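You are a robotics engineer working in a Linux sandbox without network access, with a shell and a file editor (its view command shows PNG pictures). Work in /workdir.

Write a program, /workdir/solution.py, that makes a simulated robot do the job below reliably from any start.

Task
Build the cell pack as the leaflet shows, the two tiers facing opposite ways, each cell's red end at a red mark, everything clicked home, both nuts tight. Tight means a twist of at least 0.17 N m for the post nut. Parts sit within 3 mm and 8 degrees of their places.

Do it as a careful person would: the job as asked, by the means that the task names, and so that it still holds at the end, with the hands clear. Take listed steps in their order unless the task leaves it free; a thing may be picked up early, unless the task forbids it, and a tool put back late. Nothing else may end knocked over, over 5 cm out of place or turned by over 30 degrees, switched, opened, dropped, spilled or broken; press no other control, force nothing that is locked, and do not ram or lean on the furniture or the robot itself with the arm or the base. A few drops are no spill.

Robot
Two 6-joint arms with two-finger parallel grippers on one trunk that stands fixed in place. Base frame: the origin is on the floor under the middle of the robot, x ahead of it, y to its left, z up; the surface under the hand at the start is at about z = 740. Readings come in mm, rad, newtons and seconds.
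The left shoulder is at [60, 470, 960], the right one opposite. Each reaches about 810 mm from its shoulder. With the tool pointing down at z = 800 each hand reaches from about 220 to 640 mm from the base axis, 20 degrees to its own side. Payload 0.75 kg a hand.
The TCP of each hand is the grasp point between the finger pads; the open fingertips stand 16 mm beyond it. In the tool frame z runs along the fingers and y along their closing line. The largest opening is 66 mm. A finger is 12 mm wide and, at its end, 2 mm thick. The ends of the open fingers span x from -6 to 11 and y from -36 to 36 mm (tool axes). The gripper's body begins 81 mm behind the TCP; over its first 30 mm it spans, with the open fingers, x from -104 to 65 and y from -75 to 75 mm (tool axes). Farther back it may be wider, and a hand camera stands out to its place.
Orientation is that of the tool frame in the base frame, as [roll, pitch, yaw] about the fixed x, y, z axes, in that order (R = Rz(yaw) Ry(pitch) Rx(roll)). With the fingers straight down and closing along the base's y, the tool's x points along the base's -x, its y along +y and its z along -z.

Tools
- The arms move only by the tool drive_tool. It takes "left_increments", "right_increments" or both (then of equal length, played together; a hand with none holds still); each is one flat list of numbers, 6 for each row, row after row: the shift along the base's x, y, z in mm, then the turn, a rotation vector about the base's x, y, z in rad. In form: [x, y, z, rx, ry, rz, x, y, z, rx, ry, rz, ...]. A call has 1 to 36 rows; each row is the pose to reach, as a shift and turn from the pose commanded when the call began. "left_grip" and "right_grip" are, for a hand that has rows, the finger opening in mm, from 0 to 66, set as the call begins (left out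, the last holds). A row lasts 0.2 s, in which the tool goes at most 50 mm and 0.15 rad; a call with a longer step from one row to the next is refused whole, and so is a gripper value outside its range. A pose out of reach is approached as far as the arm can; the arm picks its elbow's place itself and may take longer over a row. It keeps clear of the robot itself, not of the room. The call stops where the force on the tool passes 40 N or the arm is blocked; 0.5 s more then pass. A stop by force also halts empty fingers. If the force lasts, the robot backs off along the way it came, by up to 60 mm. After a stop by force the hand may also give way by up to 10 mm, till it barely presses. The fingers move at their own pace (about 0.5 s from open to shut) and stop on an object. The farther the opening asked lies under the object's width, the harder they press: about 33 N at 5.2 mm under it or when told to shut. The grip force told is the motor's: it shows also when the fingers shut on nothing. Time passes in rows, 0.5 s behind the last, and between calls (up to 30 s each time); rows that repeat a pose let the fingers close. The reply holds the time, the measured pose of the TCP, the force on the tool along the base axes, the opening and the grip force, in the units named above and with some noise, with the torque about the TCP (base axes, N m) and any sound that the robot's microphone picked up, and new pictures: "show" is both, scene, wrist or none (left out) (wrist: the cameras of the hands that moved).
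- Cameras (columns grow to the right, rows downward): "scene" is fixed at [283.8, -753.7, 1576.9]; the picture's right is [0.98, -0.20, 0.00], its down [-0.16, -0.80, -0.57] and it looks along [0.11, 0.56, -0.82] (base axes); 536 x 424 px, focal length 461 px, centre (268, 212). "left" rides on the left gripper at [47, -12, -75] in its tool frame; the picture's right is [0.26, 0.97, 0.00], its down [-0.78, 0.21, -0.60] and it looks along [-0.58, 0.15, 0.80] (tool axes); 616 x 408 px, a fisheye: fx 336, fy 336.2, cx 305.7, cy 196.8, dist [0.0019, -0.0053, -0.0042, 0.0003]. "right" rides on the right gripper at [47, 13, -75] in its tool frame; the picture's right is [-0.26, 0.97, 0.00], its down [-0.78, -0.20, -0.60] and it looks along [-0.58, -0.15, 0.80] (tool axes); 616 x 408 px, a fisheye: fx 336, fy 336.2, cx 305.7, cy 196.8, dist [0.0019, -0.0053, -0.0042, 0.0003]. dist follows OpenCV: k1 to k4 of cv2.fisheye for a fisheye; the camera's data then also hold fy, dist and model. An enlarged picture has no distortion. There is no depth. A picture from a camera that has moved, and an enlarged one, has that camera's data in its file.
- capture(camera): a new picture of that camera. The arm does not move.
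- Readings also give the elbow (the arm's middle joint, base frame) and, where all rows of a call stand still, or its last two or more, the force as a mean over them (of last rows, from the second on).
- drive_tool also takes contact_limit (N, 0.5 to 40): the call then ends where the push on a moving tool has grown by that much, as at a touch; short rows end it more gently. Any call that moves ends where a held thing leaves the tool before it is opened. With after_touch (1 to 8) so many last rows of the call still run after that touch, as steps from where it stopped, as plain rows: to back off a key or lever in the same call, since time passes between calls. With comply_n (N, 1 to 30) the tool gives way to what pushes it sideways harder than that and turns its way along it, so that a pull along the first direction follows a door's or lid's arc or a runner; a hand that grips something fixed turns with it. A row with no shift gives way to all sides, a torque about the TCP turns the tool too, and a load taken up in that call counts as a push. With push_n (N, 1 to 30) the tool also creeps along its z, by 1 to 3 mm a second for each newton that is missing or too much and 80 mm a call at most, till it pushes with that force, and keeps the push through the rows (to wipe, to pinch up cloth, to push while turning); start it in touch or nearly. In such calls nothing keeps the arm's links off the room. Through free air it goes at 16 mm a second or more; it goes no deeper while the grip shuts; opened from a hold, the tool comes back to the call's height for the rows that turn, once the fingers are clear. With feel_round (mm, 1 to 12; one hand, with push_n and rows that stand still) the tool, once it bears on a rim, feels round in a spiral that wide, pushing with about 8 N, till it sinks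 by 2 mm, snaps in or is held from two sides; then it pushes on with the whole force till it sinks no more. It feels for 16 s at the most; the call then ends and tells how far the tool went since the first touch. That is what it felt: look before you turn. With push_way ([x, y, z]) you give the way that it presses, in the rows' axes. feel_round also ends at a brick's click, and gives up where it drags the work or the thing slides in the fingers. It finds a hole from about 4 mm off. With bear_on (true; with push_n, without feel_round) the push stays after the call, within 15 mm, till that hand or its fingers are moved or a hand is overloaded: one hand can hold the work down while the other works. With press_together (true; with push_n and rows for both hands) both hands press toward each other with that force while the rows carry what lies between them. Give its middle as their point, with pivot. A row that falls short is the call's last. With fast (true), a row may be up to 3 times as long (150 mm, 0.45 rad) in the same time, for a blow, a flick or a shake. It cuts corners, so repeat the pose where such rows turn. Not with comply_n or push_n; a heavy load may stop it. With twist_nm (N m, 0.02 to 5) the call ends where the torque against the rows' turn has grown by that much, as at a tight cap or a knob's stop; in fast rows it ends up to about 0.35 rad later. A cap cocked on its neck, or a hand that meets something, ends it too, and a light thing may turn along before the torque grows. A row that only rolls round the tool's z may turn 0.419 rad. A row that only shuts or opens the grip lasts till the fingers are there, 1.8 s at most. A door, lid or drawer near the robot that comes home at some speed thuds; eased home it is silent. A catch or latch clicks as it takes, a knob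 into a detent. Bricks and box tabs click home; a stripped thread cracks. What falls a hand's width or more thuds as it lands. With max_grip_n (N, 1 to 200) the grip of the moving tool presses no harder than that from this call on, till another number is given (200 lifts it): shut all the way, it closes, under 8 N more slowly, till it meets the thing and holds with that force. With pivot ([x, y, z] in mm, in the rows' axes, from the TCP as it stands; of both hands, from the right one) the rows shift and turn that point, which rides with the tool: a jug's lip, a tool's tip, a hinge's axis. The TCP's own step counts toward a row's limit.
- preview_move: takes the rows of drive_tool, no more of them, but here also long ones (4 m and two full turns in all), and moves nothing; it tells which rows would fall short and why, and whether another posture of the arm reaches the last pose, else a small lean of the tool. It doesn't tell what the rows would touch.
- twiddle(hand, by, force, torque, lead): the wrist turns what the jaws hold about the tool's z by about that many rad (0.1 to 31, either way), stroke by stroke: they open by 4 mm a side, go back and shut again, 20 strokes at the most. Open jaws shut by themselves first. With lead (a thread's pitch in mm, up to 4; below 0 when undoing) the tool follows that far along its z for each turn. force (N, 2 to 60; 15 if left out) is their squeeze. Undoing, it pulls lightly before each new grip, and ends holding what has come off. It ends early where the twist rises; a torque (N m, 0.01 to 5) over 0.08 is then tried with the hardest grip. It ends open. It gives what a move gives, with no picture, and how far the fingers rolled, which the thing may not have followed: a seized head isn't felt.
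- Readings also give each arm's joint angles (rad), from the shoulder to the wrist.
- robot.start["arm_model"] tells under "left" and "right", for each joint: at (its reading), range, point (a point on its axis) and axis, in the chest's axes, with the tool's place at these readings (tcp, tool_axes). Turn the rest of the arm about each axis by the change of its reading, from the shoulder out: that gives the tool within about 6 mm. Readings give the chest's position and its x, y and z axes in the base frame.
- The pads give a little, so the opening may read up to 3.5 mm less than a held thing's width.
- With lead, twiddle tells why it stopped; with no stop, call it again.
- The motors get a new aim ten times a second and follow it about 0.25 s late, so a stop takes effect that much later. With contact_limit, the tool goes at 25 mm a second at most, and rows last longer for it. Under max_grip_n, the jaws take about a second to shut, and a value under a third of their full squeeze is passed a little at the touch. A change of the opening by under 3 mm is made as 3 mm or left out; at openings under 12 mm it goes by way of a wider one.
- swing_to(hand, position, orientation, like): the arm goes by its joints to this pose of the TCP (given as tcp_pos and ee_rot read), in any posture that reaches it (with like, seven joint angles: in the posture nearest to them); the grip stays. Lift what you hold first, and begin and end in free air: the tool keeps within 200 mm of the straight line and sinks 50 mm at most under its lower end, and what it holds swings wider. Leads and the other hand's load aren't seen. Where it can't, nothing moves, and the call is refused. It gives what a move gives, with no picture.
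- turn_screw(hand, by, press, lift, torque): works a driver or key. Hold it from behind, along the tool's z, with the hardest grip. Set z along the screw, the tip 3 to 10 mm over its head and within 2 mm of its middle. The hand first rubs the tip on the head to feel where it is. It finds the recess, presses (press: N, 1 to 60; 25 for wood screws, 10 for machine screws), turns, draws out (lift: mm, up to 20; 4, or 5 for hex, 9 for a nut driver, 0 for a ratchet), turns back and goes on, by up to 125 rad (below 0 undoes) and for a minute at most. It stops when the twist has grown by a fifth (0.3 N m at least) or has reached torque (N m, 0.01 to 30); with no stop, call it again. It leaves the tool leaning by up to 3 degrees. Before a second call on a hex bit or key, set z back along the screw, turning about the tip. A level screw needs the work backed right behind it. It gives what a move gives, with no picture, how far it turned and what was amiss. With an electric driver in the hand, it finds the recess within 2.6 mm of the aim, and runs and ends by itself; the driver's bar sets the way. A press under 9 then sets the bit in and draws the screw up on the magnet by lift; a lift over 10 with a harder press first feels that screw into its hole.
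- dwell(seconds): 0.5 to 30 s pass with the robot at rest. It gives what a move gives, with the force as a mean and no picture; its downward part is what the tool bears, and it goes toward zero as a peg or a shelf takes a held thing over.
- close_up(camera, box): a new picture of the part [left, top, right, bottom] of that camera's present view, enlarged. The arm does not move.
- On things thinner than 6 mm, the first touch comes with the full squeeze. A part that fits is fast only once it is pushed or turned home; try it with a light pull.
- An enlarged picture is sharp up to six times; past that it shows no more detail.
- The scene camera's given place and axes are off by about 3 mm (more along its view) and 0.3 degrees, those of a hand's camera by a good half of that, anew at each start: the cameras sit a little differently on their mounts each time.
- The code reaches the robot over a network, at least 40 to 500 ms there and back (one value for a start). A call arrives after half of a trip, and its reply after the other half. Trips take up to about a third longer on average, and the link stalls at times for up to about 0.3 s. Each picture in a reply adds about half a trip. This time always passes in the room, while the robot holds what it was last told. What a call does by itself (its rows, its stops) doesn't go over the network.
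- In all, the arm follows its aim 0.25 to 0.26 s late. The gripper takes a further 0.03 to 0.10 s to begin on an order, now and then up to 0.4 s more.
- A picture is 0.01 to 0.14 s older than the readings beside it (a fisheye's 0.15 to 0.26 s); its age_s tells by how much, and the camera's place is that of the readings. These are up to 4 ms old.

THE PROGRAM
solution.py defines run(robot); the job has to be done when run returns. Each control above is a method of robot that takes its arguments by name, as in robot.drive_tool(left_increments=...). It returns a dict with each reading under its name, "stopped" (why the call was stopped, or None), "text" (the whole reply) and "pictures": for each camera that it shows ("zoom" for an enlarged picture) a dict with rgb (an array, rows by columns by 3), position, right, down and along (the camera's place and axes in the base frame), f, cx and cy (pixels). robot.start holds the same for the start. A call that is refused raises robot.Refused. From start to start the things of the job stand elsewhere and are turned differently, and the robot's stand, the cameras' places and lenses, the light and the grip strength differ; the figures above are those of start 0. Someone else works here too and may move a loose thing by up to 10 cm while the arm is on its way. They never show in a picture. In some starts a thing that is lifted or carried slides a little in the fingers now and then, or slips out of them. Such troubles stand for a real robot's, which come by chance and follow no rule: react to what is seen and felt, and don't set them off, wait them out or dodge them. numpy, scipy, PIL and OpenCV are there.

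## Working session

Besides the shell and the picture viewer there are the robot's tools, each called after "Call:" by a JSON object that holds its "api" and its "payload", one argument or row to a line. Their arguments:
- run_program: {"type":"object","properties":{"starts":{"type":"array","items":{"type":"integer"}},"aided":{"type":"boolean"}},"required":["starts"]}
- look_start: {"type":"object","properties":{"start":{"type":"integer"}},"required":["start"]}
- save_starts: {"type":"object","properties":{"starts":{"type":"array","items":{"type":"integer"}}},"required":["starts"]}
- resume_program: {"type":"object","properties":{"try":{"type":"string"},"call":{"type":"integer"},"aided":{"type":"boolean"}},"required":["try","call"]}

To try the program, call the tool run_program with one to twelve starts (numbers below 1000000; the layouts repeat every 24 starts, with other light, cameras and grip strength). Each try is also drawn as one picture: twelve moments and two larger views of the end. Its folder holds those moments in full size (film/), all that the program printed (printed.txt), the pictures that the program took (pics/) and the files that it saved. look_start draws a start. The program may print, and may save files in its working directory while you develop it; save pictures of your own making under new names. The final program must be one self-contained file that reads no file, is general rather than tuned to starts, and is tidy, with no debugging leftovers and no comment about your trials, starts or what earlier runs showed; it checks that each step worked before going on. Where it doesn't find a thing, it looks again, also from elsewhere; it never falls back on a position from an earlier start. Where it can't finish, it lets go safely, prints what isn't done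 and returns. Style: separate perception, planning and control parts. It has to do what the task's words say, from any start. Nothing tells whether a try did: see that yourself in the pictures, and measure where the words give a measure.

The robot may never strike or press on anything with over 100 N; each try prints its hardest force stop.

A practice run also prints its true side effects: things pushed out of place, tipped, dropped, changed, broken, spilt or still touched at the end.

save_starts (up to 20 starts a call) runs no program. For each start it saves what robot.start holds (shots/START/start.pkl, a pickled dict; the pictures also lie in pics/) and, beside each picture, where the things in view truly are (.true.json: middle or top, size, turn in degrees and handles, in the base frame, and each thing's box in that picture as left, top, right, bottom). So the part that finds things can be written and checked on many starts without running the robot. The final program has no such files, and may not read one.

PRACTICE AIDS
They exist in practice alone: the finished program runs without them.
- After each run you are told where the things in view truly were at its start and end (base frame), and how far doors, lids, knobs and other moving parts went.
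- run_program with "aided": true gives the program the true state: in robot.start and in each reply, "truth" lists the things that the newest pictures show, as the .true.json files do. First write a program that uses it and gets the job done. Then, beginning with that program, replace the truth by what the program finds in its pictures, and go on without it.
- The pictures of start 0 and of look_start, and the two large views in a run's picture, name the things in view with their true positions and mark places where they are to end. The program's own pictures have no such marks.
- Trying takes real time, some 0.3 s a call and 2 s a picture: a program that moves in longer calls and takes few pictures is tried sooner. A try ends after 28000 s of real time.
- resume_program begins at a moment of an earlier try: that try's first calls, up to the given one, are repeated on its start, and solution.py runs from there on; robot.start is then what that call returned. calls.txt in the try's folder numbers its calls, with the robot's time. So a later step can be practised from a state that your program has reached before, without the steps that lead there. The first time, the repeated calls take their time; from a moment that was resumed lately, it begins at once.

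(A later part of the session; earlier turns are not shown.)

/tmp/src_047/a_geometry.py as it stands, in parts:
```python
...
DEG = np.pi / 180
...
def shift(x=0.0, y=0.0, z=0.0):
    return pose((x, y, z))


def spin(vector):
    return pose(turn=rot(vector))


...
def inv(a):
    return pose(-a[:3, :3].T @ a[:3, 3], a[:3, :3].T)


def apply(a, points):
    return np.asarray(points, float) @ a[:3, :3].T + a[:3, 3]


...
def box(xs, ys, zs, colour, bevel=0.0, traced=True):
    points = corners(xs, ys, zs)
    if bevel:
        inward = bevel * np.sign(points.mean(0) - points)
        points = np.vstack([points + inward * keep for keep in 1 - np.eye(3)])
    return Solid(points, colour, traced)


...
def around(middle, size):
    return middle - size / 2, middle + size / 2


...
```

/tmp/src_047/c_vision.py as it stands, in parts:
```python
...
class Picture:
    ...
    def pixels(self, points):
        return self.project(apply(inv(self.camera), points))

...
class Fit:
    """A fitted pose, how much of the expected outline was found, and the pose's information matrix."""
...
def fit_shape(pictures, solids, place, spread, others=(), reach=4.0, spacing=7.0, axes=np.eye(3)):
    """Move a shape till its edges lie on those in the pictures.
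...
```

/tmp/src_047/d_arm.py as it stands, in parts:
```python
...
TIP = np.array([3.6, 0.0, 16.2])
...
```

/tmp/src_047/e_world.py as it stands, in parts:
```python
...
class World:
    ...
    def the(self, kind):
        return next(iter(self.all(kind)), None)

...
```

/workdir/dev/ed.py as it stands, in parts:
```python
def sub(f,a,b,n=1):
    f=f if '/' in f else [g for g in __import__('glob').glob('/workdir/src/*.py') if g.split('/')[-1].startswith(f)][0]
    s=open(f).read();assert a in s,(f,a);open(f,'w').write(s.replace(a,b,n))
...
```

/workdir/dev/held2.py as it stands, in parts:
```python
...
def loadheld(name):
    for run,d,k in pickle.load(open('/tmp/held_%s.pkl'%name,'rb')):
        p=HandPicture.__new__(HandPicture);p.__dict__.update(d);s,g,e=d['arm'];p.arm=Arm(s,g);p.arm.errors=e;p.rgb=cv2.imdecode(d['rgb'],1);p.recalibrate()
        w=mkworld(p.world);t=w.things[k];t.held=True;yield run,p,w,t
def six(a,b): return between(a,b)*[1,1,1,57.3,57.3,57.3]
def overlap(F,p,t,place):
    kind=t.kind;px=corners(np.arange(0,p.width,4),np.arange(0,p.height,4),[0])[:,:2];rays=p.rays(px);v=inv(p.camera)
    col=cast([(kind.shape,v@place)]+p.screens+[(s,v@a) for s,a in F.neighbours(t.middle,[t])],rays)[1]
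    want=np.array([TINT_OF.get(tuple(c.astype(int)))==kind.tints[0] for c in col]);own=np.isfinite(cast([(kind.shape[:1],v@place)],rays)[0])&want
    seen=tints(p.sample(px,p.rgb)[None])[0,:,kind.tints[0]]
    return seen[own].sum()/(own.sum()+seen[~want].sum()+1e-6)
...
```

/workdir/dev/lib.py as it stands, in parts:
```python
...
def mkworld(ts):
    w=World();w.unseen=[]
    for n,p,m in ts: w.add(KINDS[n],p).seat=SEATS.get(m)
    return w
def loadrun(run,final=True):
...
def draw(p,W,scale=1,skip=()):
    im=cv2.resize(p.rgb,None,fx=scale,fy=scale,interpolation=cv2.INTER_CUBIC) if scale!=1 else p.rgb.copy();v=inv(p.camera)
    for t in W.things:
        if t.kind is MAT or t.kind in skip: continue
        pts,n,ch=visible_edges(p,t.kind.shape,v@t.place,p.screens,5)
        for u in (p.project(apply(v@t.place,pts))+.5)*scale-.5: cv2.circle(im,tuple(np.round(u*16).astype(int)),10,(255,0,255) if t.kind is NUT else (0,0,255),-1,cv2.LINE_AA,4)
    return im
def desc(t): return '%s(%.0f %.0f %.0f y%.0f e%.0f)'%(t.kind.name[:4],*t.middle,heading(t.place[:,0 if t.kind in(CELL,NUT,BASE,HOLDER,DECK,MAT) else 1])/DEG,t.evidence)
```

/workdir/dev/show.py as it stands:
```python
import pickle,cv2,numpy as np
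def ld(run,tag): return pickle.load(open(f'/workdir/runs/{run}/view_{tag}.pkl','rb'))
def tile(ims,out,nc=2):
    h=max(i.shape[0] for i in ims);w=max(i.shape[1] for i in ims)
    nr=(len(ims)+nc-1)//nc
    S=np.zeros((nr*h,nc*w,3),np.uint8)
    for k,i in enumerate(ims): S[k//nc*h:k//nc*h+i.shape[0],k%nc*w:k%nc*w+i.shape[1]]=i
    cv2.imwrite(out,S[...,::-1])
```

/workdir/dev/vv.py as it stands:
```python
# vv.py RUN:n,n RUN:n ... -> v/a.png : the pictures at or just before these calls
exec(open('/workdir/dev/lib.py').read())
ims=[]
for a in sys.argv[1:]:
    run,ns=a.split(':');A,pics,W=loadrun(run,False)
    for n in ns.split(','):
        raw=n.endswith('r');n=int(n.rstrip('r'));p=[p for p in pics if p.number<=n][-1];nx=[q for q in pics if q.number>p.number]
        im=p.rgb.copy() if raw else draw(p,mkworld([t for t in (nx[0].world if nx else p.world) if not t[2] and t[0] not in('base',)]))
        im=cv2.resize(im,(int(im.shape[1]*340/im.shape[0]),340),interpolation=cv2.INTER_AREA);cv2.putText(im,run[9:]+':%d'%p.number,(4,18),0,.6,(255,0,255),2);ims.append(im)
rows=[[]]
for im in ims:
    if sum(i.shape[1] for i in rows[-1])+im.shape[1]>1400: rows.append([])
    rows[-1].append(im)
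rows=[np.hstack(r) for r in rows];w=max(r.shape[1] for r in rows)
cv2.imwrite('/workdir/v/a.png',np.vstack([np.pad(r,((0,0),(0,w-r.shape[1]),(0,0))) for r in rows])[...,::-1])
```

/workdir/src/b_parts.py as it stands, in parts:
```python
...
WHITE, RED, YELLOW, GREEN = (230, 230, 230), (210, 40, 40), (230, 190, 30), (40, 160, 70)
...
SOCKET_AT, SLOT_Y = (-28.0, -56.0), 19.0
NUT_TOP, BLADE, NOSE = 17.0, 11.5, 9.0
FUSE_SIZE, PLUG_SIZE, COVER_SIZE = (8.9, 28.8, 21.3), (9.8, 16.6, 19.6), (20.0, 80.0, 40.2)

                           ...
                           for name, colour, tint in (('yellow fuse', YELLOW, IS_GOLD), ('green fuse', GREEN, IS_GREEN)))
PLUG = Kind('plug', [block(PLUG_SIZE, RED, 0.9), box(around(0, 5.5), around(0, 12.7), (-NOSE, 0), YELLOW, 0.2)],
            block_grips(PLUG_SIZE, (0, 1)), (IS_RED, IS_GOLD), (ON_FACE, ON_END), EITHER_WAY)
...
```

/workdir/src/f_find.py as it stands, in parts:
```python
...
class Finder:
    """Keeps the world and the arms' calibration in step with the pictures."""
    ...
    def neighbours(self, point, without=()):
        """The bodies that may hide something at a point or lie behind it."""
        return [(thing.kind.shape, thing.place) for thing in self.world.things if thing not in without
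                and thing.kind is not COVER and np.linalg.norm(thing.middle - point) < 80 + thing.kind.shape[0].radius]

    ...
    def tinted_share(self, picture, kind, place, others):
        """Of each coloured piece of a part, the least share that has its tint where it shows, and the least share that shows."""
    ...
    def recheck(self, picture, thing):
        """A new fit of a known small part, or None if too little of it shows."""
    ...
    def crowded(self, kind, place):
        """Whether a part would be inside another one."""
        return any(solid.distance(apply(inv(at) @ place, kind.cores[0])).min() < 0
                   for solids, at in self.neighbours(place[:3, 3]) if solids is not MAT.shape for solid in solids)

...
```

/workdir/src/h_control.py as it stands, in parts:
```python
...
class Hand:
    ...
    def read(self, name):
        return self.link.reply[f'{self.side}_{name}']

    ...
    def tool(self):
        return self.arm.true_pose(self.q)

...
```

```bash
cd /workdir; awk '/checkpoint yellow fuse/,/checkpoint green fuse/' runs/050_start78/log.txt | grep -v "pack True" | cut -c1-175
```

```text
 1738 c1019 == checkpoint yellow fuse
 1738 c1019 !! survey 0 380
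 1847 c1075   surveyed 18 22
 1847 c1075 approach r gree(483 -175 754 y-180 e13) cost 2.98 tilts 2 0 w 28.80 40.80 to [ 318.   -103.1   744.45]
 1852 c1079   measure green fuse 0.95 274 [  -0.26   20.68   -0.1    -0.2    -9.66 -178.87]
 1852 c1079   seen [   0.02   21.37   -0.26    1.27   -0.11 -179.91] REPLAN
 1852 c1079 approach r gree(483 -175 754 y0 e31) cost 3.47 tilts 46 45 w 28.80 40.80 to green fuse
 1858 c1083   measure green fuse 1.00 213 [-0.24 -0.46  0.33 -0.13 -0.1   0.06]
 1858 c1083   seen [ 0.44  0.28  0.14 -1.06 -0.99 -0.32] ok
 1865 c1087   grasp miss [-0.06  0.91  0.87  0.1  -0.23  0.59] gap 27.80 33.60
 1878 c1094   unsteady 2
 1878 c1095   held 1.00 60 [-0.42 -0.29 -0.13 -0.14 -0.48 -0.12]
 1882 c1099   held 1.00 63 [-0.09  0.03  0.05 -0.28 -0.2  -0.02]
 1893 c1108   align 2.15 -> 1.15 in 8, above 6.7
 1895 c1109   sink 13.72 [-0.49 -1.02 -9.4 ] F [-4.4, -9.1, 5.6]
 1898 c1111   press 3 [-0.22 -0.34  2.04] from [-0.26 -0.67  2.32] tilt45 [1. 3. 8.]
 1906 c1112 STOPPED drive_tool stopped in row 2 (right hand): it sank and bears again, or is held from two sides; the commanded pose is now t
 1906 c1112   text ['the right tool went since the first touch: [1.3, 0.2, -2.2]']
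 1907 c1113   !feel [ 2.34  1.03 -2.09  0.58 -1.78 -2.18]
 1909 c1116   held 0.81 72 [-1.78 -0.04 -0.68  0.85 -5.83 -0.48]
 1909 c1116   enter green fuse 0.00 [6.45 6.81] aside 0.8 
 1918 c1121   press 21 [-1.54  0.24  1.6 ] from [-0.21  0.77  6.63] tilt51 [ 5. 10. 26.]
 1918 c1121   let go green fuse 27.80
 1918 c1122   released gree(462 -17 834 y89 e59) in pack [ -1.47 -18.92  73.09   0.58   0.38   0.18] gap 40.80
 1929 c1129   align 1.56 -> 1.08 in 1, above 6.2
 1930 c1130   sink 8.24 [-0.2  -0.5  -4.36] F [-8.1, -9.3, 3.3]
 1939 c1135 STOPPED drive_tool stopped in row 5 (right hand): the force on the tool passed its limit at 40 N (the readings are from after the
 1940 c1136   press 26 [-1.2  -0.24  4.53] from [-0.22 -0.38  3.89] tilt15 [-5. -9. -0.]
 1952 c1144   seated green fuse 0.84 142 [ 0.01 -0.2   3.05  1.44  0.4  -0.36]
 1958 c1148   unsteady 2
 1962 c1150   align 1.33 -> 0.95 in 1, above 5.6
 1963 c1151   sink 7.64 [ 0.63  0.23 -4.41] F [-3.4, -4.7, 4.3]
 1968 c1154 STOPPED drive_tool stopped in row 2 (right hand): the force on the tool passed its limit at 49 N (the readings are from after the
 1969 c1155   press 42 [-0.62  0.14  7.21] from [1.49 1.96 3.23] tilt15 [-10. -13.  -3.]
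 1976 c1162   seated green fuse 0.82 134 [ 0.   -0.22  2.06  1.41  0.61 -0.29]
 1984 c1166   align 1.08 -> 1.08 in 0, above 5.0
 1985 c1167   sink 6.99 [-0.04 -0.31 -4.46] F [-9.2, -11.0, 2.6]
 1990 c1170 STOPPED drive_tool stopped in row 2 (right hand): the force on the tool passed its limit at 49 N (the readings are from after the
 1991 c1171   press 42 [-0.16  0.05  5.08] from [-0.46  0.05  2.52] tilt15 [ -9. -11.  -2.]
 1998 c1178   seated green fuse 0.91 134 [ 0.06 -0.34  1.82  2.67  0.67 -0.41]
 1998 c1178 FAILED the green fuse is not home
 2014 c1188   align 0.94 -> 0.94 in 0, above 4.1
 2015 c1189   sink 6.06 [ 0.82  0.28 -3.45] F [-4.9, -5.9, 2.3]
 2023 c1194 STOPPED drive_tool stopped in row 3 (right hand): the force on the tool passed its limit at 40 N (the readings are from after the
 2024 c1195   press 26 [0.45 0.73 6.41] from [0.81 0.06 2.61] tilt15 [-10. -11.  -2.]
 2031 c1202   seated green fuse 0.83 139 [ 0.02 -0.25  1.86  2.67  0.34 -0.47]
 2040 c1207   align 1.76 -> 0.62 in 1, above 6.0
 2042 c1208   sink 7.95 [-0.55 -0.82 -5.61] F [3.1, 4.0, 5.9]
 2046 c1211 STOPPED drive_tool stopped in row 2 (right hand): the force on the tool passed its limit at 49 N (the readings are from after the
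 2048 c1212   press 42 [2.02 2.   9.51] from [-0.01 -0.57  2.35] tilt15 [-12. -13.  -3.]
 2054 c1219   seated green fuse 0.86 147 [ 0.02 -0.23  1.66  1.9   0.35 -0.39]
 2063 c1224   align 2.06 -> 0.67 in 1, above 6.7
 2064 c1225   sink 8.70 [-0.64 -0.79 -6.79] F [-4.1, -5.3, 2.9]
 2068 c1227 STOPPED drive_tool stopped in row 5 (right hand): the force on the tool passed its limit at 40 N (the readings are from after the
 2069 c1228   press 21 [0.57 0.71 4.6 ] from [-0.37 -0.25  1.91] tilt15 [-8. -9. -2.]
 2076 c1235   seated green fuse 0.86 144 [ 0.01 -0.26  1.55  2.61  0.28 -0.47]
 2076 c1235 FAILED the green fuse is not home
 2092 c1245   align 0.55 -> 0.55 in 0, above 4.8
 2093 c1246   sink 6.82 [-0.27 -0.28 -4.72] F [-12.9, -14.5, 2.3]
 2101 c1251 STOPPED drive_tool stopped in row 3 (right hand): the force on the tool passed its limit at 40 N (the readings are from after the
 2102 c1252   press 26 [0.61 1.11 5.24] from [0.71 0.01 2.1 ] tilt15 [-9. -9. -2.]
 2110 c1259   seated green fuse 0.86 146 [ 0.02 -0.31  1.28  2.53  0.23 -0.47]
 2117 c1263   align 1.07 -> 1.07 in 0, above 6.0
 2118 c1264   sink 7.96 [-0.67 -0.49 -6.21] F [-13.7, -16.3, 0.9]
 2122 c1266 STOPPED drive_tool stopped in row 5 (right hand): the force on the tool passed its limit at 40 N (the readings are from after the
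 2123 c1267   press 21 [0.49 1.71 5.38] from [-0.8  -0.34  1.75] tilt15 [-10. -13.  -2.]
 2130 c1274   seated green fuse 0.85 142 [-0.   -0.19  1.25  2.    0.34 -0.44]
 2137 c1278   align 0.77 -> 0.77 in 0, above 4.2
 2139 c1279   sink 6.19 [-0.03 -0.72 -4.59] F [3.2, 3.4, 6.5]
 2143 c1282 STOPPED drive_tool stopped in row 2 (right hand): the force on the tool passed its limit at 49 N (the readings are from after the
 2143 c1282   text ['heard: snap']
 2144 c1283   press 42 [0.76 0.49 6.1 ] from [-0.28 -0.03  1.6 ] tilt15 [ -8. -10.  -2.]
 2147 c1285 == checkpoint green fuse
```

```bash
cd /workdir; awk '/checkpoint cover/,/checkpoint plug/' runs/050_start83/log.txt | grep -v "pack True" | cut -c1-150 | head -24;  grep -B12 -A14 "not where it was" runs/050_start74/log.txt | cut -c1-170 | grep -v sight
```

```text
 2039 c1251 == checkpoint cover
 2039 c1251 approach r plug(498 -400 755 y-100 e31) cost 2.69 tilts 46 45 w 16.60 28.60 to plug
 2046 c1254 !! clarify plug(498 -400 755 y-100 e31)
 2046 c1254 !! look_for plug(498 -400 755 y-100 e31)
 2069 c1264   seen [0. 0. 0. 0. 0. 0.] REPLAN
 2069 c1264 approach r plug(498 -400 755 y-100 e18) cost 2.73 tilts 46 45 w 16.60 28.60 to plug
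 2075 c1267 !! clarify plug(498 -400 755 y-100 e18)
 2075 c1267 !! look_for plug(498 -400 755 y-100 e18)
 2098 c1277   seen [0. 0. 0. 0. 0. 0.] REPLAN
 2098 c1277 approach r plug(498 -400 755 y-99 e16) cost 2.71 tilts 46 45 w 16.60 28.60 to plug
 2104 c1281   unsteady 2
 2104 c1281 !! clarify plug(498 -400 755 y-99 e16)
 2104 c1281 !! look_for plug(498 -400 755 y-99 e16)
 2128 c1291   seen [0. 0. 0. 0. 0. 0.] REPLAN
 2128 c1291 approach r plug(498 -400 755 y-100 e16) cost 2.73 tilts 46 45 w 16.60 28.60 to plug
 2134 c1294 !! clarify plug(498 -400 755 y-100 e16)
 2134 c1294 !! look_for plug(498 -400 755 y-100 e16)
 2151 c1302   unsteady 2
 2158 c1305   seen [0. 0. 0. 0. 0. 0.] REPLAN
 2158 c1305 approach r plug(498 -400 755 y-100 e20) cost 2.73 tilts 46 45 w 16.60 28.60 to plug
 2163 c1308 !! clarify plug(498 -400 755 y-100 e20)
 2163 c1308 !! look_for plug(498 -400 755 y-100 e20)
 2186 c1318   seen [0. 0. 0. 0. 0. 0.] REPLAN
 2186 c1318 FAILED no hand can get at the plug
  421 c203   open side -0.02
  427 c207   measure cover 0.83 117 [ 0.93  0.    0.45  4.89 -0.37 -0.66]
  427 c207   open side 0.00
  432 c211   measure cover 0.94 168 [-0.95 -0.11 -0.21 -4.3   0.61  0.54]
  432 c211   open side 0.02
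  441 c216   measure cover 0.99 172 [ 1.08  0.02 -0.15 -0.59 -0.71  0.05]
  441 c216   open side 0.06
  445 c220   measure cover 0.86 146 [-0.37  0.12 -0.06 -1.4   0.19  0.03]
  445 c220   open side -0.14
  454 c225   measure cover 0.86 140 [ 0.17  0.03  0.13  3.56 -0.01 -0.37]
  454 c225   open side 0.12
  454 c225   seen [0. 0. 0. 0. 0. 0.] REPLAN
  454 c225 FAILED the cover is not where it was
  463 c231   pack True [ 0.47  0.25 -0.03  0.13 -0.15  0.03] [ 528.89 -104.37  749.97]
  463 c231 approach r cove(426 -9 772 y91 e0) cost 1.07 tilts 10 8 w 20.00 32.00 to [ 450. -300.  750.]
  473 c235   measure cover 0.94 150 [ 0.09 -0.19  0.01 -1.89 -0.47  0.24]
  473 c235   seen [ 0.09 -0.19  0.01 -1.89 -0.47  0.24] ok
  478 c238   grasp miss [-2.57 -0.29 -4.04 -0.2   0.51  0.05] gap 20.20 12.40
  485 c244   held 0.73 62 [ 0.26 -0.46 -0.15 -0.83 -0.47 -0.06]
  490 c246   sink 10.07 [-1.68 -0.67 -5.52] F [-0.2, 0.2, 11.3]
  490 c247   let go cover 20.20
  491 c248   released cove(448 -301 769 y90 e0) in pack [ -84.89 -195.11   -0.57   -0.44    1.01   -0.97] gap 32.00
  494 c250 approach l uppe(525 166 751 y-179 e0) cost 0.60 tilts 8 8 w 11.00 23.00 to [570.01 228.02 750.  ]
  508 c255   seen [ 0.   -0.57  0.19  0.06 -0.08 -0.1 ] ok
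  513 c258   grasp miss [-0.45 -0.45 -0.58 -0.16  0.05  0.01] gap 10.20 33.40
  526 c264   held 0.92 425 [ 0.16  0.06 -0.27  0.03  0.02 -0.12]
  530 c266   sink 9.10 [-0.59  0.25 -3.01] F [-0.9, 0.2, 10.5]
```

```bash
cd /workdir; cat > /tmp/t.py <<'E'
exec(open('/workdir/dev/lib.py').read())
A,pics,W=loadrun('050_start83',False)
ims=[]
for n in (1254,1267,1257,1260,1264):
    p=[p for p in pics if p.number<=n][-1];w=mkworld(p.world);F=Finder(w,list(A.values()));t=w.the(PLUG)
    if t:
        f=F.recheck(p,t);print(p.number,desc(t),f and (f.share,f.count),F.tinted_share(p,PLUG,t.place,F.neighbours(t.middle,[t])),F.crowded(PLUG,t.place),[desc(x) for x in w.things if np.linalg.norm(x.middle-t.middle)<100])
        T=t
    u=p.pixels(T.middle).astype(int);im=draw(p,mkworld([('plug',T.place,None)]),3);im=np.pad(im,((200,200),(200,200),(0,0)))[u[1]*3:u[1]*3+400,u[0]*3+60:u[0]*3+340];ims.append(im)
cv2.imwrite('/workdir/v/a.png',np.hstack(ims)[...,::-1])
E
python3 /tmp/t.py
```

```text
1254 plug(498 -400 755 y-100 e0) (np.float64(0.0), 38) (0.0, 1.0) True ['plug(498 -400 755 y-100 e0)']
1267 plug(498 -400 755 y-100 e0) (np.float64(0.0), 43) (0.0, 1.0) True ['plug(498 -400 755 y-100 e0)']
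1254 plug(498 -400 755 y-100 e0) (np.float64(0.0), 38) (0.0, 1.0) True ['plug(498 -400 755 y-100 e0)']
1264 plug(498 -399 755 y-101 e0) (np.float64(0.95), 19) (0.8528920483051075, 1.0) True ['plug(498 -399 755 y-101 e0)']
```

View /workdir/v/a.png

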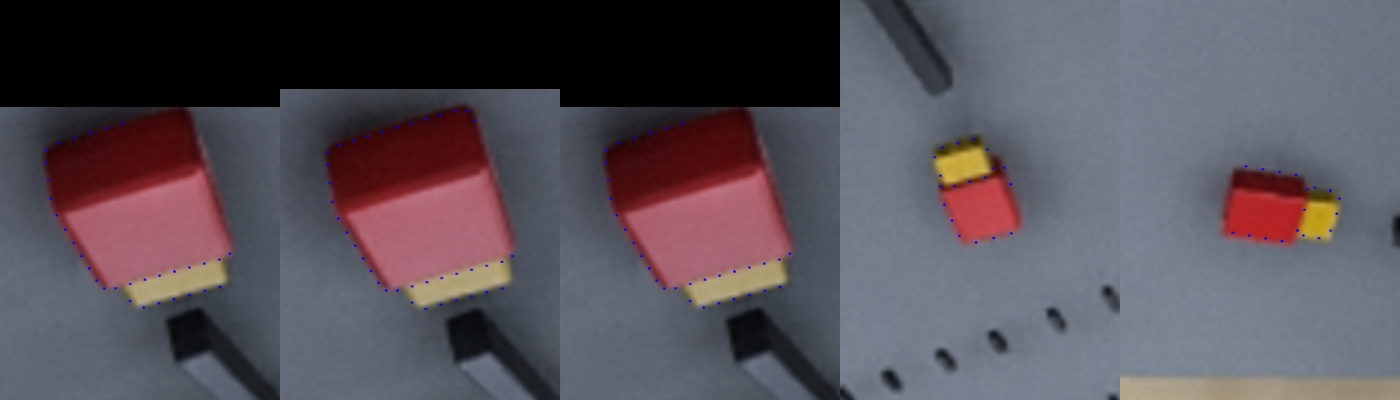

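```bash
cd /workdir; cat dev/shv.py dev/wp.py | head -40; grep -n "gree(" runs/050_start85/log.txt | cut -c1-140 | tail -4; python3 dev/vv.py 050_start85:$(grep "measure green" runs/050_start85/log.txt | sed -n '1p;2p;4p' | awk '{print substr($2,2)}' | paste -sd,),$(grep "pack True" runs/050_start85/log.txt | tail -1 | awk '{print substr($2,2)}')r
```

```text
exec(open('/workdir/dev/wp.py').read().split('if __name__')[0])
def go(run,w,arms,t):
    t0=time.time();r=w.relief([t]);s=clearing_shifts(arms,r,t);t1=time.time();p=plan_shove(arms,r,t)
    print(run,desc(t),len(s),'%.1fs %.1fs'%(t1-t0,time.time()-t1),[tuple(x[:2].round()) for x in s[:6]] if not p else '',p and (p.arm.side,p.step.round(),p.gap,'%.1f'%p.cost,apply(p.tool,TIP).round(1)))
for run,ck,kinds in (('047_start48','green fuse',[COVER]),('047_start61','yellow fuse',[GREEN_FUSE])):
    w,arms=ckworld(run,ck)
    for k in kinds: go(run,w,arms,w.loose(k)[0])
for run,n,k in (('047_start53',1026,GREEN_FUSE),('047_start53',1056,GREEN_FUSE),('047_start53',982,YELLOW_FUSE)):
    A,pics,_=loadrun(run,False);p=[p for p in pics if p.number>=n][0];w=mkworld(p.world)
    if not w.loose(k): p=[p for p in pics if p.number>=n and any(t[0]==k.name for t in p.world)][0];w=mkworld(p.world)
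    go(run,w,list(A.values()),w.loose(k)[0])
exec(open('/workdir/dev/lib.py').read())
import time
def ckworld(run,name):
    d=pickle.load(open(f'/workdir/runs/{run}/ck.pkl','rb'))[name];w=World();w.unseen=[];arms=[]
    for n,t in d['things']: x=w.add(KINDS[n],None);x.__dict__.update(t,kind=KINDS[n],seat=t['seat'] and SEATS[t['seat']])
    for s,v in d['hands'].items(): a=Arm(s,v['arm'][0]);a.errors=v['arm'][1];arms.append(a)
    return w,arms
if __name__=='__main__':
  for run in sorted(glob.glob('/workdir/runs/04[23]_start*')):
    run=run.split('/')[-1];w,arms=ckworld(run,'looked');t=time.time();goal,way=plan_workplace(arms,w)
    slack=min(a.joints(pose(apply(goal,(0,a.sign*POST_Y,POST_TOP+15)),DOWN),1)[2]-JOINT_LOW[2] for a in arms)
    print(run,'base',w.the(BASE).place[:2,3].round(),'goal',goal[:2,3],'slack %.2f'%slack,[t.kind.name[:4] for t in way],'%.1fs'%(time.time()-t))
508: 2253 c1231 !! shoved gree(386 -111 753 y-30 e67) False gree(386 -111 753 y-30 e67)
509: 2253 c1231 !! clarify gree(386 -111 753 y-30 e67)
511: 2265 c1236 !! shoved gree(386 -111 754 y-30 e67) False gree(386 -111 754 y-30 e67)
512: 2265 c1236 !! clarify gree(386 -111 754 y-30 e67)
```

View /workdir/v/a.png

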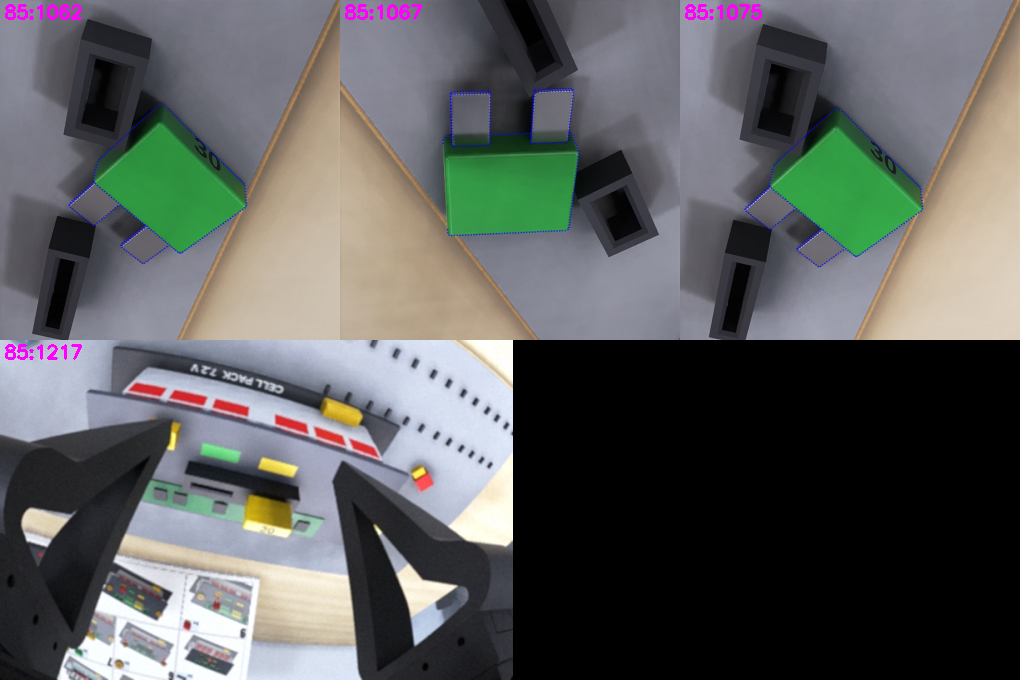

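```bash
cd /workdir; cp -r src /tmp/src_050; cat dev/ed.py; cat > /tmp/e.py <<'E'
exec(open('/workdir/dev/ed.py').read())
# plug size
sub('b',"NUT_TOP, BLADE, NOSE = 17.0, 11.5, 9.0","NUT_TOP, BLADE, NOSE = 17.0, 11.5, 9.1")
sub('b',"(9.8, 16.6, 19.6)","(9.9, 16.8, 19.8)")
sub('b',"box(around(0, 5.5), around(0, 12.7), (-NOSE, 0), YELLOW, 0.2)","box(around(0, 5.6), around(0, 12.85), (-NOSE, 0), YELLOW, 0.2)")
E
python3 /tmp/e.py; cat > /tmp/t.py <<'E'
__name__='x';exec(open('/workdir/dev/held2.py').read())
for name in ('plug','yell'):
  for run,p,w,t in loadheld(name):
    F=Finder(w,[p.arm]);others,axes=F.neighbours(t.middle,[t]),p.tool[:3,:3];R=np.kron(np.eye(2),axes.T);res=[]
    for slid,turned in ((0,0),(4,0),(8,0),(2,.2),(2,-.2)):
        about=shift(*apply(p.tool,TIP));fit=Fit(shift(z=-slid)@about@spin(axes[:,1]*turned)@inv(about)@t.place)
        for reach in (4,1.5): fit=fit_shape([p],t.kind.shape,fit.place,[2,1,1,.03,.1,.03],others,reach,5,axes)
        res.append((fit.share,fit.count,overlap(F,p,t,fit.place),F.tinted_share(p,t.kind,fit.place,others)[0],R@six(t.place,fit.place)))
        if res[0][0]>.8 and res[0][2]>.7 and res[0][3]>.75: break
    else: print(name,run[:3],run[9:],p.number,'tilt%.0f'%(np.arccos(-p.tool[2,2])/DEG),' | '.join('%.2f %d o%.2f t%.2f (%.1f %.1f %.0f)'%(s,c,o,ti,d[0],d[2],d[4]) for s,c,o,ti,d in res))
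E
python3 /tmp/t.py | cut -c1-220
```

```text
def sub(f,a,b,n=1):
    f=f if '/' in f else [g for g in __import__('glob').glob('/workdir/src/*.py') if g.split('/')[-1].startswith(f)][0]
    s=open(f).read();assert a in s,(f,a);open(f,'w').write(s.replace(a,b,n))
def cut(f,a,b,new):
    "replace from the text a up to (not including) the text b; b None = end"
    f=f if '/' in f else [g for g in __import__('glob').glob('/workdir/src/*.py') if g.split('/')[-1].startswith(f)][0]
    s=open(f).read();i=s.index(a);j=len(s) if b is None else s.index(b,i+1);open(f,'w').write(s[:i]+new+s[j:])
plug 046 29 1471 tilt15 0.78 129 o0.78 t1.00 (0.4 -1.3 4) | 0.76 124 o0.78 t1.00 (-0.4 0.9 2) | 0.21 38 o0.27 t0.36 (4.4 7.4 5) | 0.78 129 o0.78 t1.00 (0.4 -1.3 4) | 0.77 126 o0.78 t1.00 (-0.5 0.9 2)
plug 047 61 224 tilt23 0.93 149 o0.56 t0.48 (-0.0 -0.7 3) | 0.80 126 o0.55 t0.49 (-0.5 0.5 2) | 0.39 63 o0.40 t0.46 (2.2 5.7 -30) | 0.94 150 o0.56 t0.48 (-0.1 -0.6 3) | 0.85 133 o0.55 t0.49 (-0.5 0.4 2)
plug 047 62 142 tilt8 0.83 122 o0.52 t0.58 (-0.8 -0.7 3) | 0.77 122 o0.49 t0.56 (-1.6 2.0 -1) | 0.23 45 o0.24 t0.37 (4.2 7.8 1) | 0.83 128 o0.52 t0.58 (-0.7 -0.9 3) | 0.76 121 o0.49 t0.56 (-1.7 2.0 -1)
plug 050 72 140 tilt15 0.96 120 o0.71 t0.56 (-0.5 0.1 0) | 0.98 122 o0.71 t0.58 (-0.6 0.3 0) | 0.13 16 o0.46 t0.00 (0.5 7.8 1) | 0.98 122 o0.71 t0.58 (-0.6 0.3 0) | 0.96 120 o0.71 t0.56 (-0.5 0.1 0)
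plug 050 73 1155 tilt23 0.56 83 o0.90 t0.97 (-0.4 0.7 -2) | 0.52 75 o0.88 t0.82 (-1.1 2.9 -3) | 0.60 95 o0.87 t0.66 (-2.1 6.8 6) | 0.54 76 o0.89 t0.95 (-0.8 2.1 11) | 0.56 83 o0.90 t0.98 (-0.4 0.4 -4)
plug 050 78 1480 tilt45 0.59 78 o0.79 t0.90 (-1.0 -0.7 -12) | 0.45 61 o0.69 t0.82 (-5.0 -1.5 -38) | 0.83 52 o0.26 t0.54 (-6.7 5.6 8) | 0.91 97 o0.95 t0.99 (1.6 3.5 4) | 0.53 57 o0.72 t0.78 (-4.0 -0.6 -28)
plug 050 78 1484 tilt39 0.77 55 o0.24 t0.50 (-1.2 -0.2 -3) | 0.75 72 o0.20 t0.44 (-3.7 3.7 -6) | 0.67 52 o0.20 t0.43 (-5.5 6.6 -7) | 0.32 23 o0.15 t0.47 (0.6 3.4 17) | 0.83 54 o0.24 t0.50 (-1.2 -0.2 -3)
plug 050 78 1501 tilt42 0.68 55 o0.20 t0.34 (-0.5 -0.0 -1) | 0.44 38 o0.20 t0.32 (-2.4 3.0 -3) | 0.53 28 o0.19 t0.33 (-3.8 6.3 -3) | 0.42 32 o0.23 t0.29 (1.6 3.9 11) | 0.47 51 o0.17 t0.21 (-3.4 -0.9 -13)
plug 050 90 144 tilt15 0.83 104 o0.84 t0.42 (-0.5 0.2 0) | 0.84 104 o0.84 t0.43 (-0.6 0.3 -0) | 0.32 36 o0.73 t0.00 (-1.8 7.1 8) | 0.84 104 o0.84 t0.43 (-0.5 0.3 -0) | 0.83 104 o0.84 t0.42 (-0.5 0.2 0)
yell 046 29 1106 tilt60 0.62 83 o0.72 t1.00 (0.5 -0.1 5) | 0.77 123 o0.73 t1.00 (-3.9 1.2 -12) | 0.75 120 o0.72 t1.00 (-4.1 1.6 -13) | 0.59 79 o0.70 t1.00 (-0.9 2.7 4) | 0.73 106 o0.74 t1.00 (-2.6 -0.6 -9)
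yell 046 29 1110 tilt71 0.47 86 o0.68 t1.00 (-0.6 -0.2 -5) | 0.41 69 o0.56 t0.96 (-3.2 1.4 4) | 0.40 69 o0.55 t0.96 (-4.3 3.1 4) | 0.62 102 o0.67 t1.00 (-0.1 2.7 4) | 0.59 93 o0.64 t1.00 (-1.8 -2.4 -12)
yell 046 29 1123 tilt68 0.82 98 o0.69 t1.00 (0.1 -0.1 0) | 0.08 3 o0.49 t0.86 (-5.5 0.7 6) | 0.16 6 o0.47 t0.82 (-8.4 2.8 3) | 0.79 95 o0.67 t1.00 (-1.4 2.1 -3) | 0.84 100 o0.69 t1.00 (0.8 -1.1 2)
yell 046 29 1209 tilt45 0.75 161 o0.83 t0.98 (0.9 -1.4 6) | 0.77 159 o0.83 t0.98 (0.1 -0.1 2) | 0.29 51 o0.51 t0.81 (5.4 5.6 -1) | 0.74 160 o0.83 t0.98 (0.9 -1.4 7) | 0.82 169 o0.83 t0.99 (-0.4 0.3 -5)
yell 047 48 1077 tilt52 0.59 141 o0.92 t1.00 (0.1 -0.4 1) | 0.59 140 o0.92 t1.00 (-0.1 -0.1 -0) | 0.12 36 o0.47 t0.68 (6.3 4.9 -1) | 0.54 139 o0.92 t1.00 (0.1 -0.5 1) | 0.51 118 o0.92 t1.00 (-0.7 1.0 -4)
yell 047 48 1081 tilt52 0.73 169 o0.91 t1.00 (0.1 -0.1 1) | 0.73 169 o0.91 t1.00 (0.1 -0.1 1) | 0.26 49 o0.43 t0.63 (7.3 5.5 0) | 0.55 148 o0.89 t1.00 (3.0 -4.7 19) | 0.72 168 o0.91 t1.00 (0.0 -0.1 1)
yell 047 48 1100 tilt53 0.75 121 o0.89 t1.00 (-0.1 0.2 -1) | 0.32 46 o0.71 t1.00 (2.6 2.3 -1) | 0.28 39 o0.51 t0.75 (5.6 4.7 -0) | 0.62 109 o0.89 t1.00 (1.4 -2.6 8) | 0.68 107 o0.89 t1.00 (-1.6 2.5 -12)
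yell 047 51 998 tilt53 0.88 215 o0.64 t0.69 (-0.1 0.2 -0) | 0.32 97 o0.47 t0.66 (3.6 3.2 0) | 0.29 56 o0.34 t0.43 (9.9 5.1 -1) | 0.88 215 o0.64 t0.69 (-0.1 0.2 -0) | 0.88 215 o0.64 t0.69 (-0.1 0.2 -0)
yell 047 51 1012 tilt54 0.90 158 o0.29 t0.28 (0.3 -0.2 1) | 0.91 157 o0.29 t0.28 (0.2 0.0 1) | 0.24 19 o0.17 t0.18 (6.6 4.7 1) | 0.58 108 o0.28 t0.28 (1.8 -3.1 10) | 0.68 109 o0.28 t0.28 (-1.2 2.2 -11)
yell 047 52 1009 tilt68 0.98 115 o0.60 t0.71 (-0.1 -0.1 -0) | 0.95 110 o0.60 t0.71 (-0.3 0.3 -1) | 0.46 6 o0.43 t0.51 (-7.3 3.0 -0) | 0.95 110 o0.60 t0.71 (-0.3 0.2 -1) | 0.98 115 o0.60 t0.71 (-0.0 -0.1 -0)
yell 047 53 1065 tilt59 0.55 155 o0.88 t1.00 (-0.1 0.1 1) | 0.34 94 o0.66 t0.98 (2.7 2.2 -4) | 0.22 62 o0.33 t0.54 (9.3 4.8 2) | 0.55 160 o0.88 t1.00 (1.3 -1.6 12) | 0.59 143 o0.87 t1.00 (-0.7 1.1 -3)
yell 047 53 1069 tilt57 0.73 188 o0.88 t1.00 (0.5 -1.1 3) | 0.28 84 o0.53 t0.75 (5.3 2.7 1) | 0.29 63 o0.44 t0.66 (7.0 4.1 -0) | 0.73 189 o0.88 t1.00 (0.5 -1.1 3) | 0.72 183 o0.88 t1.00 (0.5 -0.9 3)
yell 047 53 1090 tilt61 0.74 154 o0.86 t1.00 (0.3 -0.5 1) | 0.78 153 o0.86 t1.00 (0.2 -0.3 1) | 0.31 57 o0.69 t1.00 (2.3 1.6 -3) | 0.72 145 o0.86 t1.00 (0.8 -0.9 7) | 0.60 114 o0.86 t1.00 (-0.7 1.5 -5)
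yell 047 56 921 tilt0 0.75 214 o0.90 t0.99 (-0.2 -0.5 0) | 0.75 214 o0.90 t0.99 (-0.2 -0.5 0) | 0.72 190 o0.90 t0.99 (-0.3 -0.2 -0) | 0.74 213 o0.90 t0.99 (-0.2 -0.5 0) | 0.75 214 o0.90 t0.99 (-0.2 -0.5 0)
yell 047 56 1001 tilt59 0.88 115 o0.68 t0.74 (0.1 -0.1 0) | 0.83 109 o0.68 t0.74 (-1.2 1.7 -2) | 0.76 98 o0.67 t0.75 (-2.8 4.2 -5) | 0.83 108 o0.68 t0.74 (-1.2 1.7 -2) | 0.88 114 o0.68 t0.74 (0.1 -0.2 0)
yell 047 56 1020 tilt60 1.00 53 o0.65 t0.70 (-0.9 -0.0 -0) | 0.96 51 o0.64 t0.72 (-2.2 2.0 -1) | 0.61 14 o0.50 t0.53 (-7.2 3.9 0) | 0.78 51 o0.60 t0.70 (-2.1 2.5 9) | 0.92 101 o0.67 t0.74 (-1.0 -0.9 -10)
yell 047 58 164 tilt15 0.77 229 o0.72 t0.96 (0.3 0.5 -1) | 0.76 227 o0.72 t0.96 (0.3 0.5 -1) | 0.33 96 o0.50 t0.98 (-0.1 7.8 12) | 0.77 229 o0.72 t0.96 (0.3 0.5 -1) | 0.76 211 o0.72 t0.96 (0.3 0.5 -1)
yell 047 61 1060 tilt53 0.91 122 o0.63 t0.86 (0.5 -1.1 0) | 0.89 122 o0.59 t0.88 (-1.5 2.2 -3) | 0.98 62 o0.74 t1.00 (-2.7 5.5 21) | 0.84 105 o0.61 t0.88 (-1.0 1.3 -2) | 0.88 110 o0.63 t0.86 (-0.3 0.2 -1)
yell 047 61 1064 tilt52 0.92 123 o0.57 t0.85 (0.1 -0.1 0) | 0.91 119 o0.57 t0.85 (-0.0 0.1 0) | 0.85 79 o0.60 t0.75 (-7.5 4.8 6) | 0.92 122 o0.57 t0.85 (0.0 -0.0 0) | 0.92 123 o0.57 t0.85 (0.1 -0.1 0)
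yell 047 61 1072 tilt53 1.00 118 o0.57 t0.82 (-0.0 0.0 -0) | 0.99 117 o0.57 t0.83 (-0.1 0.2 -0) | 0.92 45 o0.58 t0.71 (-8.0 4.7 4) | 0.59 65 o0.57 t0.83 (-0.0 0.4 6) | 1.00 118 o0.57 t0.82 (-0.1 0.1 -0)
yell 047 62 988 tilt52 0.54 138 o0.89 t1.00 (0.2 -0.3 -1) | 0.53 127 o0.89 t1.00 (0.0 -0.1 -2) | 0.14 49 o0.44 t0.66 (7.2 5.1 1) | 0.53 137 o0.89 t1.00 (0.2 -0.4 -1) | 0.53 125 o0.89 t1.00 (-0.5 0.7 -5)
yell 047 62 992 tilt51 0.71 176 o0.90 t1.00 (0.4 -0.7 2) | 0.30 84 o0.65 t0.89 (3.5 3.0 1) | 0.38 71 o0.38 t0.60 (8.4 5.8 3) | 0.64 150 o0.91 t1.00 (0.1 0.3 3) | 0.68 171 o0.91 t1.00 (0.3 -0.5 2)
yell 047 64 1112 tilt53 0.90 114 o0.70 t0.86 (0.2 -0.2 0) | 0.87 111 o0.68 t0.87 (-1.1 1.8 -2) | 0.47 47 o0.53 t0.74 (-8.2 4.6 5) | 0.85 106 o0.69 t0.87 (-0.8 1.3 -1) | 0.90 114 o0.70 t0.86 (0.2 -0.2 0)
yell 047 64 1128 tilt53 1.00 115 o0.67 t0.86 (0.0 0.0 0) | 0.96 109 o0.67 t0.86 (-0.5 0.9 -1) | 0.80 48 o0.53 t0.73 (-8.9 5.0 4) | 1.00 115 o0.67 t0.86 (-0.1 0.3 -0) | 1.00 115 o0.67 t0.86 (0.0 0.0 0)
yell 047 67 1089 tilt46 0.99 63 o0.68 t0.74 (-0.2 -0.0 -1) | 0.78 48 o0.65 t0.74 (-1.8 2.7 -0) | 0.82 41 o0.64 t0.74 (-3.6 5.8 1) | 0.92 45 o0.62 t0.71 (-1.6 2.8 11) | 0.99 63 o0.68 t0.74 (-0.2 -0.1 -1)
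yell 050 72 1038 tilt52 0.66 166 o0.86 t0.98 (0.0 -0.2 -1) | 0.15 43 o0.65 t0.97 (2.9 2.3 -1) | 0.13 41 o0.51 t0.73 (5.2 5.0 1) | 0.66 168 o0.86 t0.98 (0.1 -0.3 -1) | 0.63 145 o0.86 t0.98 (-0.4 0.5 -3)
yell 050 72 1042 tilt52 0.60 152 o0.76 t0.88 (1.9 -2.9 13) | 0.63 145 o0.77 t0.88 (-0.3 0.4 -1) | 0.27 44 o0.38 t0.60 (7.2 5.3 1) | 0.60 152 o0.76 t0.88 (1.9 -2.9 13) | 0.49 122 o0.77 t0.86 (-1.0 1.7 -5)
yell 050 72 1055 tilt51 0.82 116 o0.47 t0.46 (-0.1 -0.0 -0) | 0.80 114 o0.47 t0.46 (-0.5 0.8 -3) | 0.12 9 o0.29 t0.36 (6.4 5.0 -0) | 0.70 110 o0.46 t0.48 (1.6 -2.9 9) | 0.75 98 o0.47 t0.46 (-1.4 2.0 -9)
yell 050 72 1105 tilt45 0.99 62 o0.69 t0.68 (-0.1 0.1 -0) | 0.67 63 o0.68 t0.70 (-1.6 2.8 -2) | 0.73 46 o0.62 t0.64 (-3.1 5.9 4) | 0.78 62 o0.69 t0.70 (-1.2 2.1 -2) | 0.99 62 o0.69 t0.68 (-0.2 0.3 -0)
yell 050 72 1112 tilt46 0.81 64 o0.56 t0.51 (-1.8 -0.6 -6) | 0.71 65 o0.56 t0.54 (-3.5 2.2 -8) | 0.57 48 o0.52 t0.52 (-5.1 5.6 -3) | 0.78 70 o0.56 t0.53 (-3.0 1.3 -8) | 0.81 63 o0.56 t0.52 (-2.0 -0.3 -6)
yell 050 73 1023 tilt52 0.90 107 o0.70 t0.69 (-0.2 -0.5 -0) | 0.79 92 o0.70 t0.72 (-1.9 2.4 -3) | 0.14 26 o0.44 t0.64 (-7.6 4.8 -1) | 0.90 104 o0.70 t0.70 (-0.3 -0.3 -0) | 0.66 86 o0.68 t0.70 (-1.2 -1.7 -6)
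yell 050 73 1027 tilt52 0.90 113 o0.64 t0.59 (-0.0 0.1 0) | 0.85 106 o0.65 t0.62 (-1.3 2.3 -2) | 0.78 54 o0.43 t0.54 (-2.3 5.7 21) | 0.98 51 o0.58 t0.62 (-0.6 2.0 11) | 0.90 112 o0.64 t0.59 (-0.1 0.3 0)
yell 050 73 1038 tilt53 1.00 71 o0.70 t0.67 (-0.2 -0.1 -1) | 0.94 66 o0.70 t0.69 (-1.7 2.5 -4) | 0.09 3 o0.47 t0.57 (-6.4 4.8 0) | 0.88 70 o0.70 t0.70 (-1.2 1.5 -3) | 0.87 69 o0.70 t0.68 (-0.5 0.4 -2)
yell 050 74 1090 tilt60 0.87 114 o0.71 t0.72 (-0.0 -0.0 -0) | 0.87 127 o0.70 t0.74 (-1.3 1.8 -2) | 0.76 97 o0.69 t0.76 (-3.1 4.4 -5) | 0.87 125 o0.70 t0.74 (-1.4 2.0 -2) | 0.87 115 o0.71 t0.73 (0.0 -0.1 0)
yell 050 74 1105 tilt61 1.00 56 o0.69 t0.75 (-0.4 -0.1 0) | 0.84 53 o0.67 t0.77 (-1.8 2.0 -0) | 0.79 52 o0.55 t0.60 (-2.9 4.8 17) | 0.69 50 o0.62 t0.72 (-2.0 2.9 8) | 0.42 52 o0.68 t0.78 (-0.4 -1.3 -12)
yell 050 81 1065 tilt53 0.72 74 o0.82 t0.85 (-0.1 -0.0 -1) | 0.86 108 o0.82 t0.85 (-1.6 2.6 -1) | 0.84 49 o0.70 t0.88 (-2.7 5.5 18) | 0.79 50 o0.80 t0.81 (-1.3 2.6 5) | 0.40 56 o0.75 t0.86 (-0.6 -0.1 -13)
yell 050 81 1070 tilt54 0.91 61 o0.70 t0.73 (0.4 0.0 0) | 0.67 56 o0.69 t0.70 (-1.2 2.6 -2) | 0.18 5 o0.47 t0.61 (-6.6 4.7 1) | 0.68 61 o0.69 t0.72 (-1.1 2.4 -2) | 0.93 62 o0.70 t0.73 (0.6 -0.3 1)
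yell 050 83 1131 tilt45 0.36 28 o0.61 t0.64 (0.5 -0.1 0) | 0.56 27 o0.61 t0.62 (-1.3 2.8 -2) | 0.10 1 o0.42 t0.32 (-5.6 5.7 -0) | 0.90 73 o0.87 t0.90 (5.8 3.0 19) | 0.31 28 o0.53 t0.58 (-2.9 -0.2 -12)
yell 050 83 1135 tilt45 0.66 10 o0.88 t0.90 (0.1 -0.0 0) | 0.28 9 o0.85 t0.94 (-2.2 2.6 -0) | 0.11 8 o0.72 t0.92 (-4.9 5.2 1) | 0.83 52 o0.87 t0.86 (1.7 1.1 12) | 0.92 61 o0.89 t0.92 (-2.8 0.9 -13)
yell 050 84 1053 tilt45 0.80 151 o0.88 t1.00 (0.5 -0.3 1) | 0.77 138 o0.87 t0.99 (0.3 -0.2 -1) | 0.33 69 o0.57 t0.84 (3.7 5.0 -6) | 0.70 131 o0.88 t0.99 (1.0 -1.0 5) | 0.79 143 o0.87 t0.99 (0.3 -0.2 -2)
yell 050 87 1129 tilt68 0.92 110 o0.70 t0.78 (-0.3 -0.3 -2) | 0.88 107 o0.69 t0.77 (-1.3 1.0 -5) | 0.05 3 o0.39 t0.50 (-7.3 3.1 -0) | 0.93 112 o0.70 t0.78 (-0.3 -0.2 -2) | 0.92 110 o0.70 t0.78 (-0.3 -0.3 -2)
yell 050 90 1054 tilt45 0.60 136 o0.80 t0.98 (-0.6 -0.0 0) | 0.37 87 o0.84 t0.97 (1.0 2.2 -8) | 0.15 40 o0.32 t0.62 (6.4 5.8 -7) | 0.60 133 o0.80 t0.98 (-0.6 -0.1 0) | 0.31 80 o0.74 t0.88 (3.2 3.3 -16)
```

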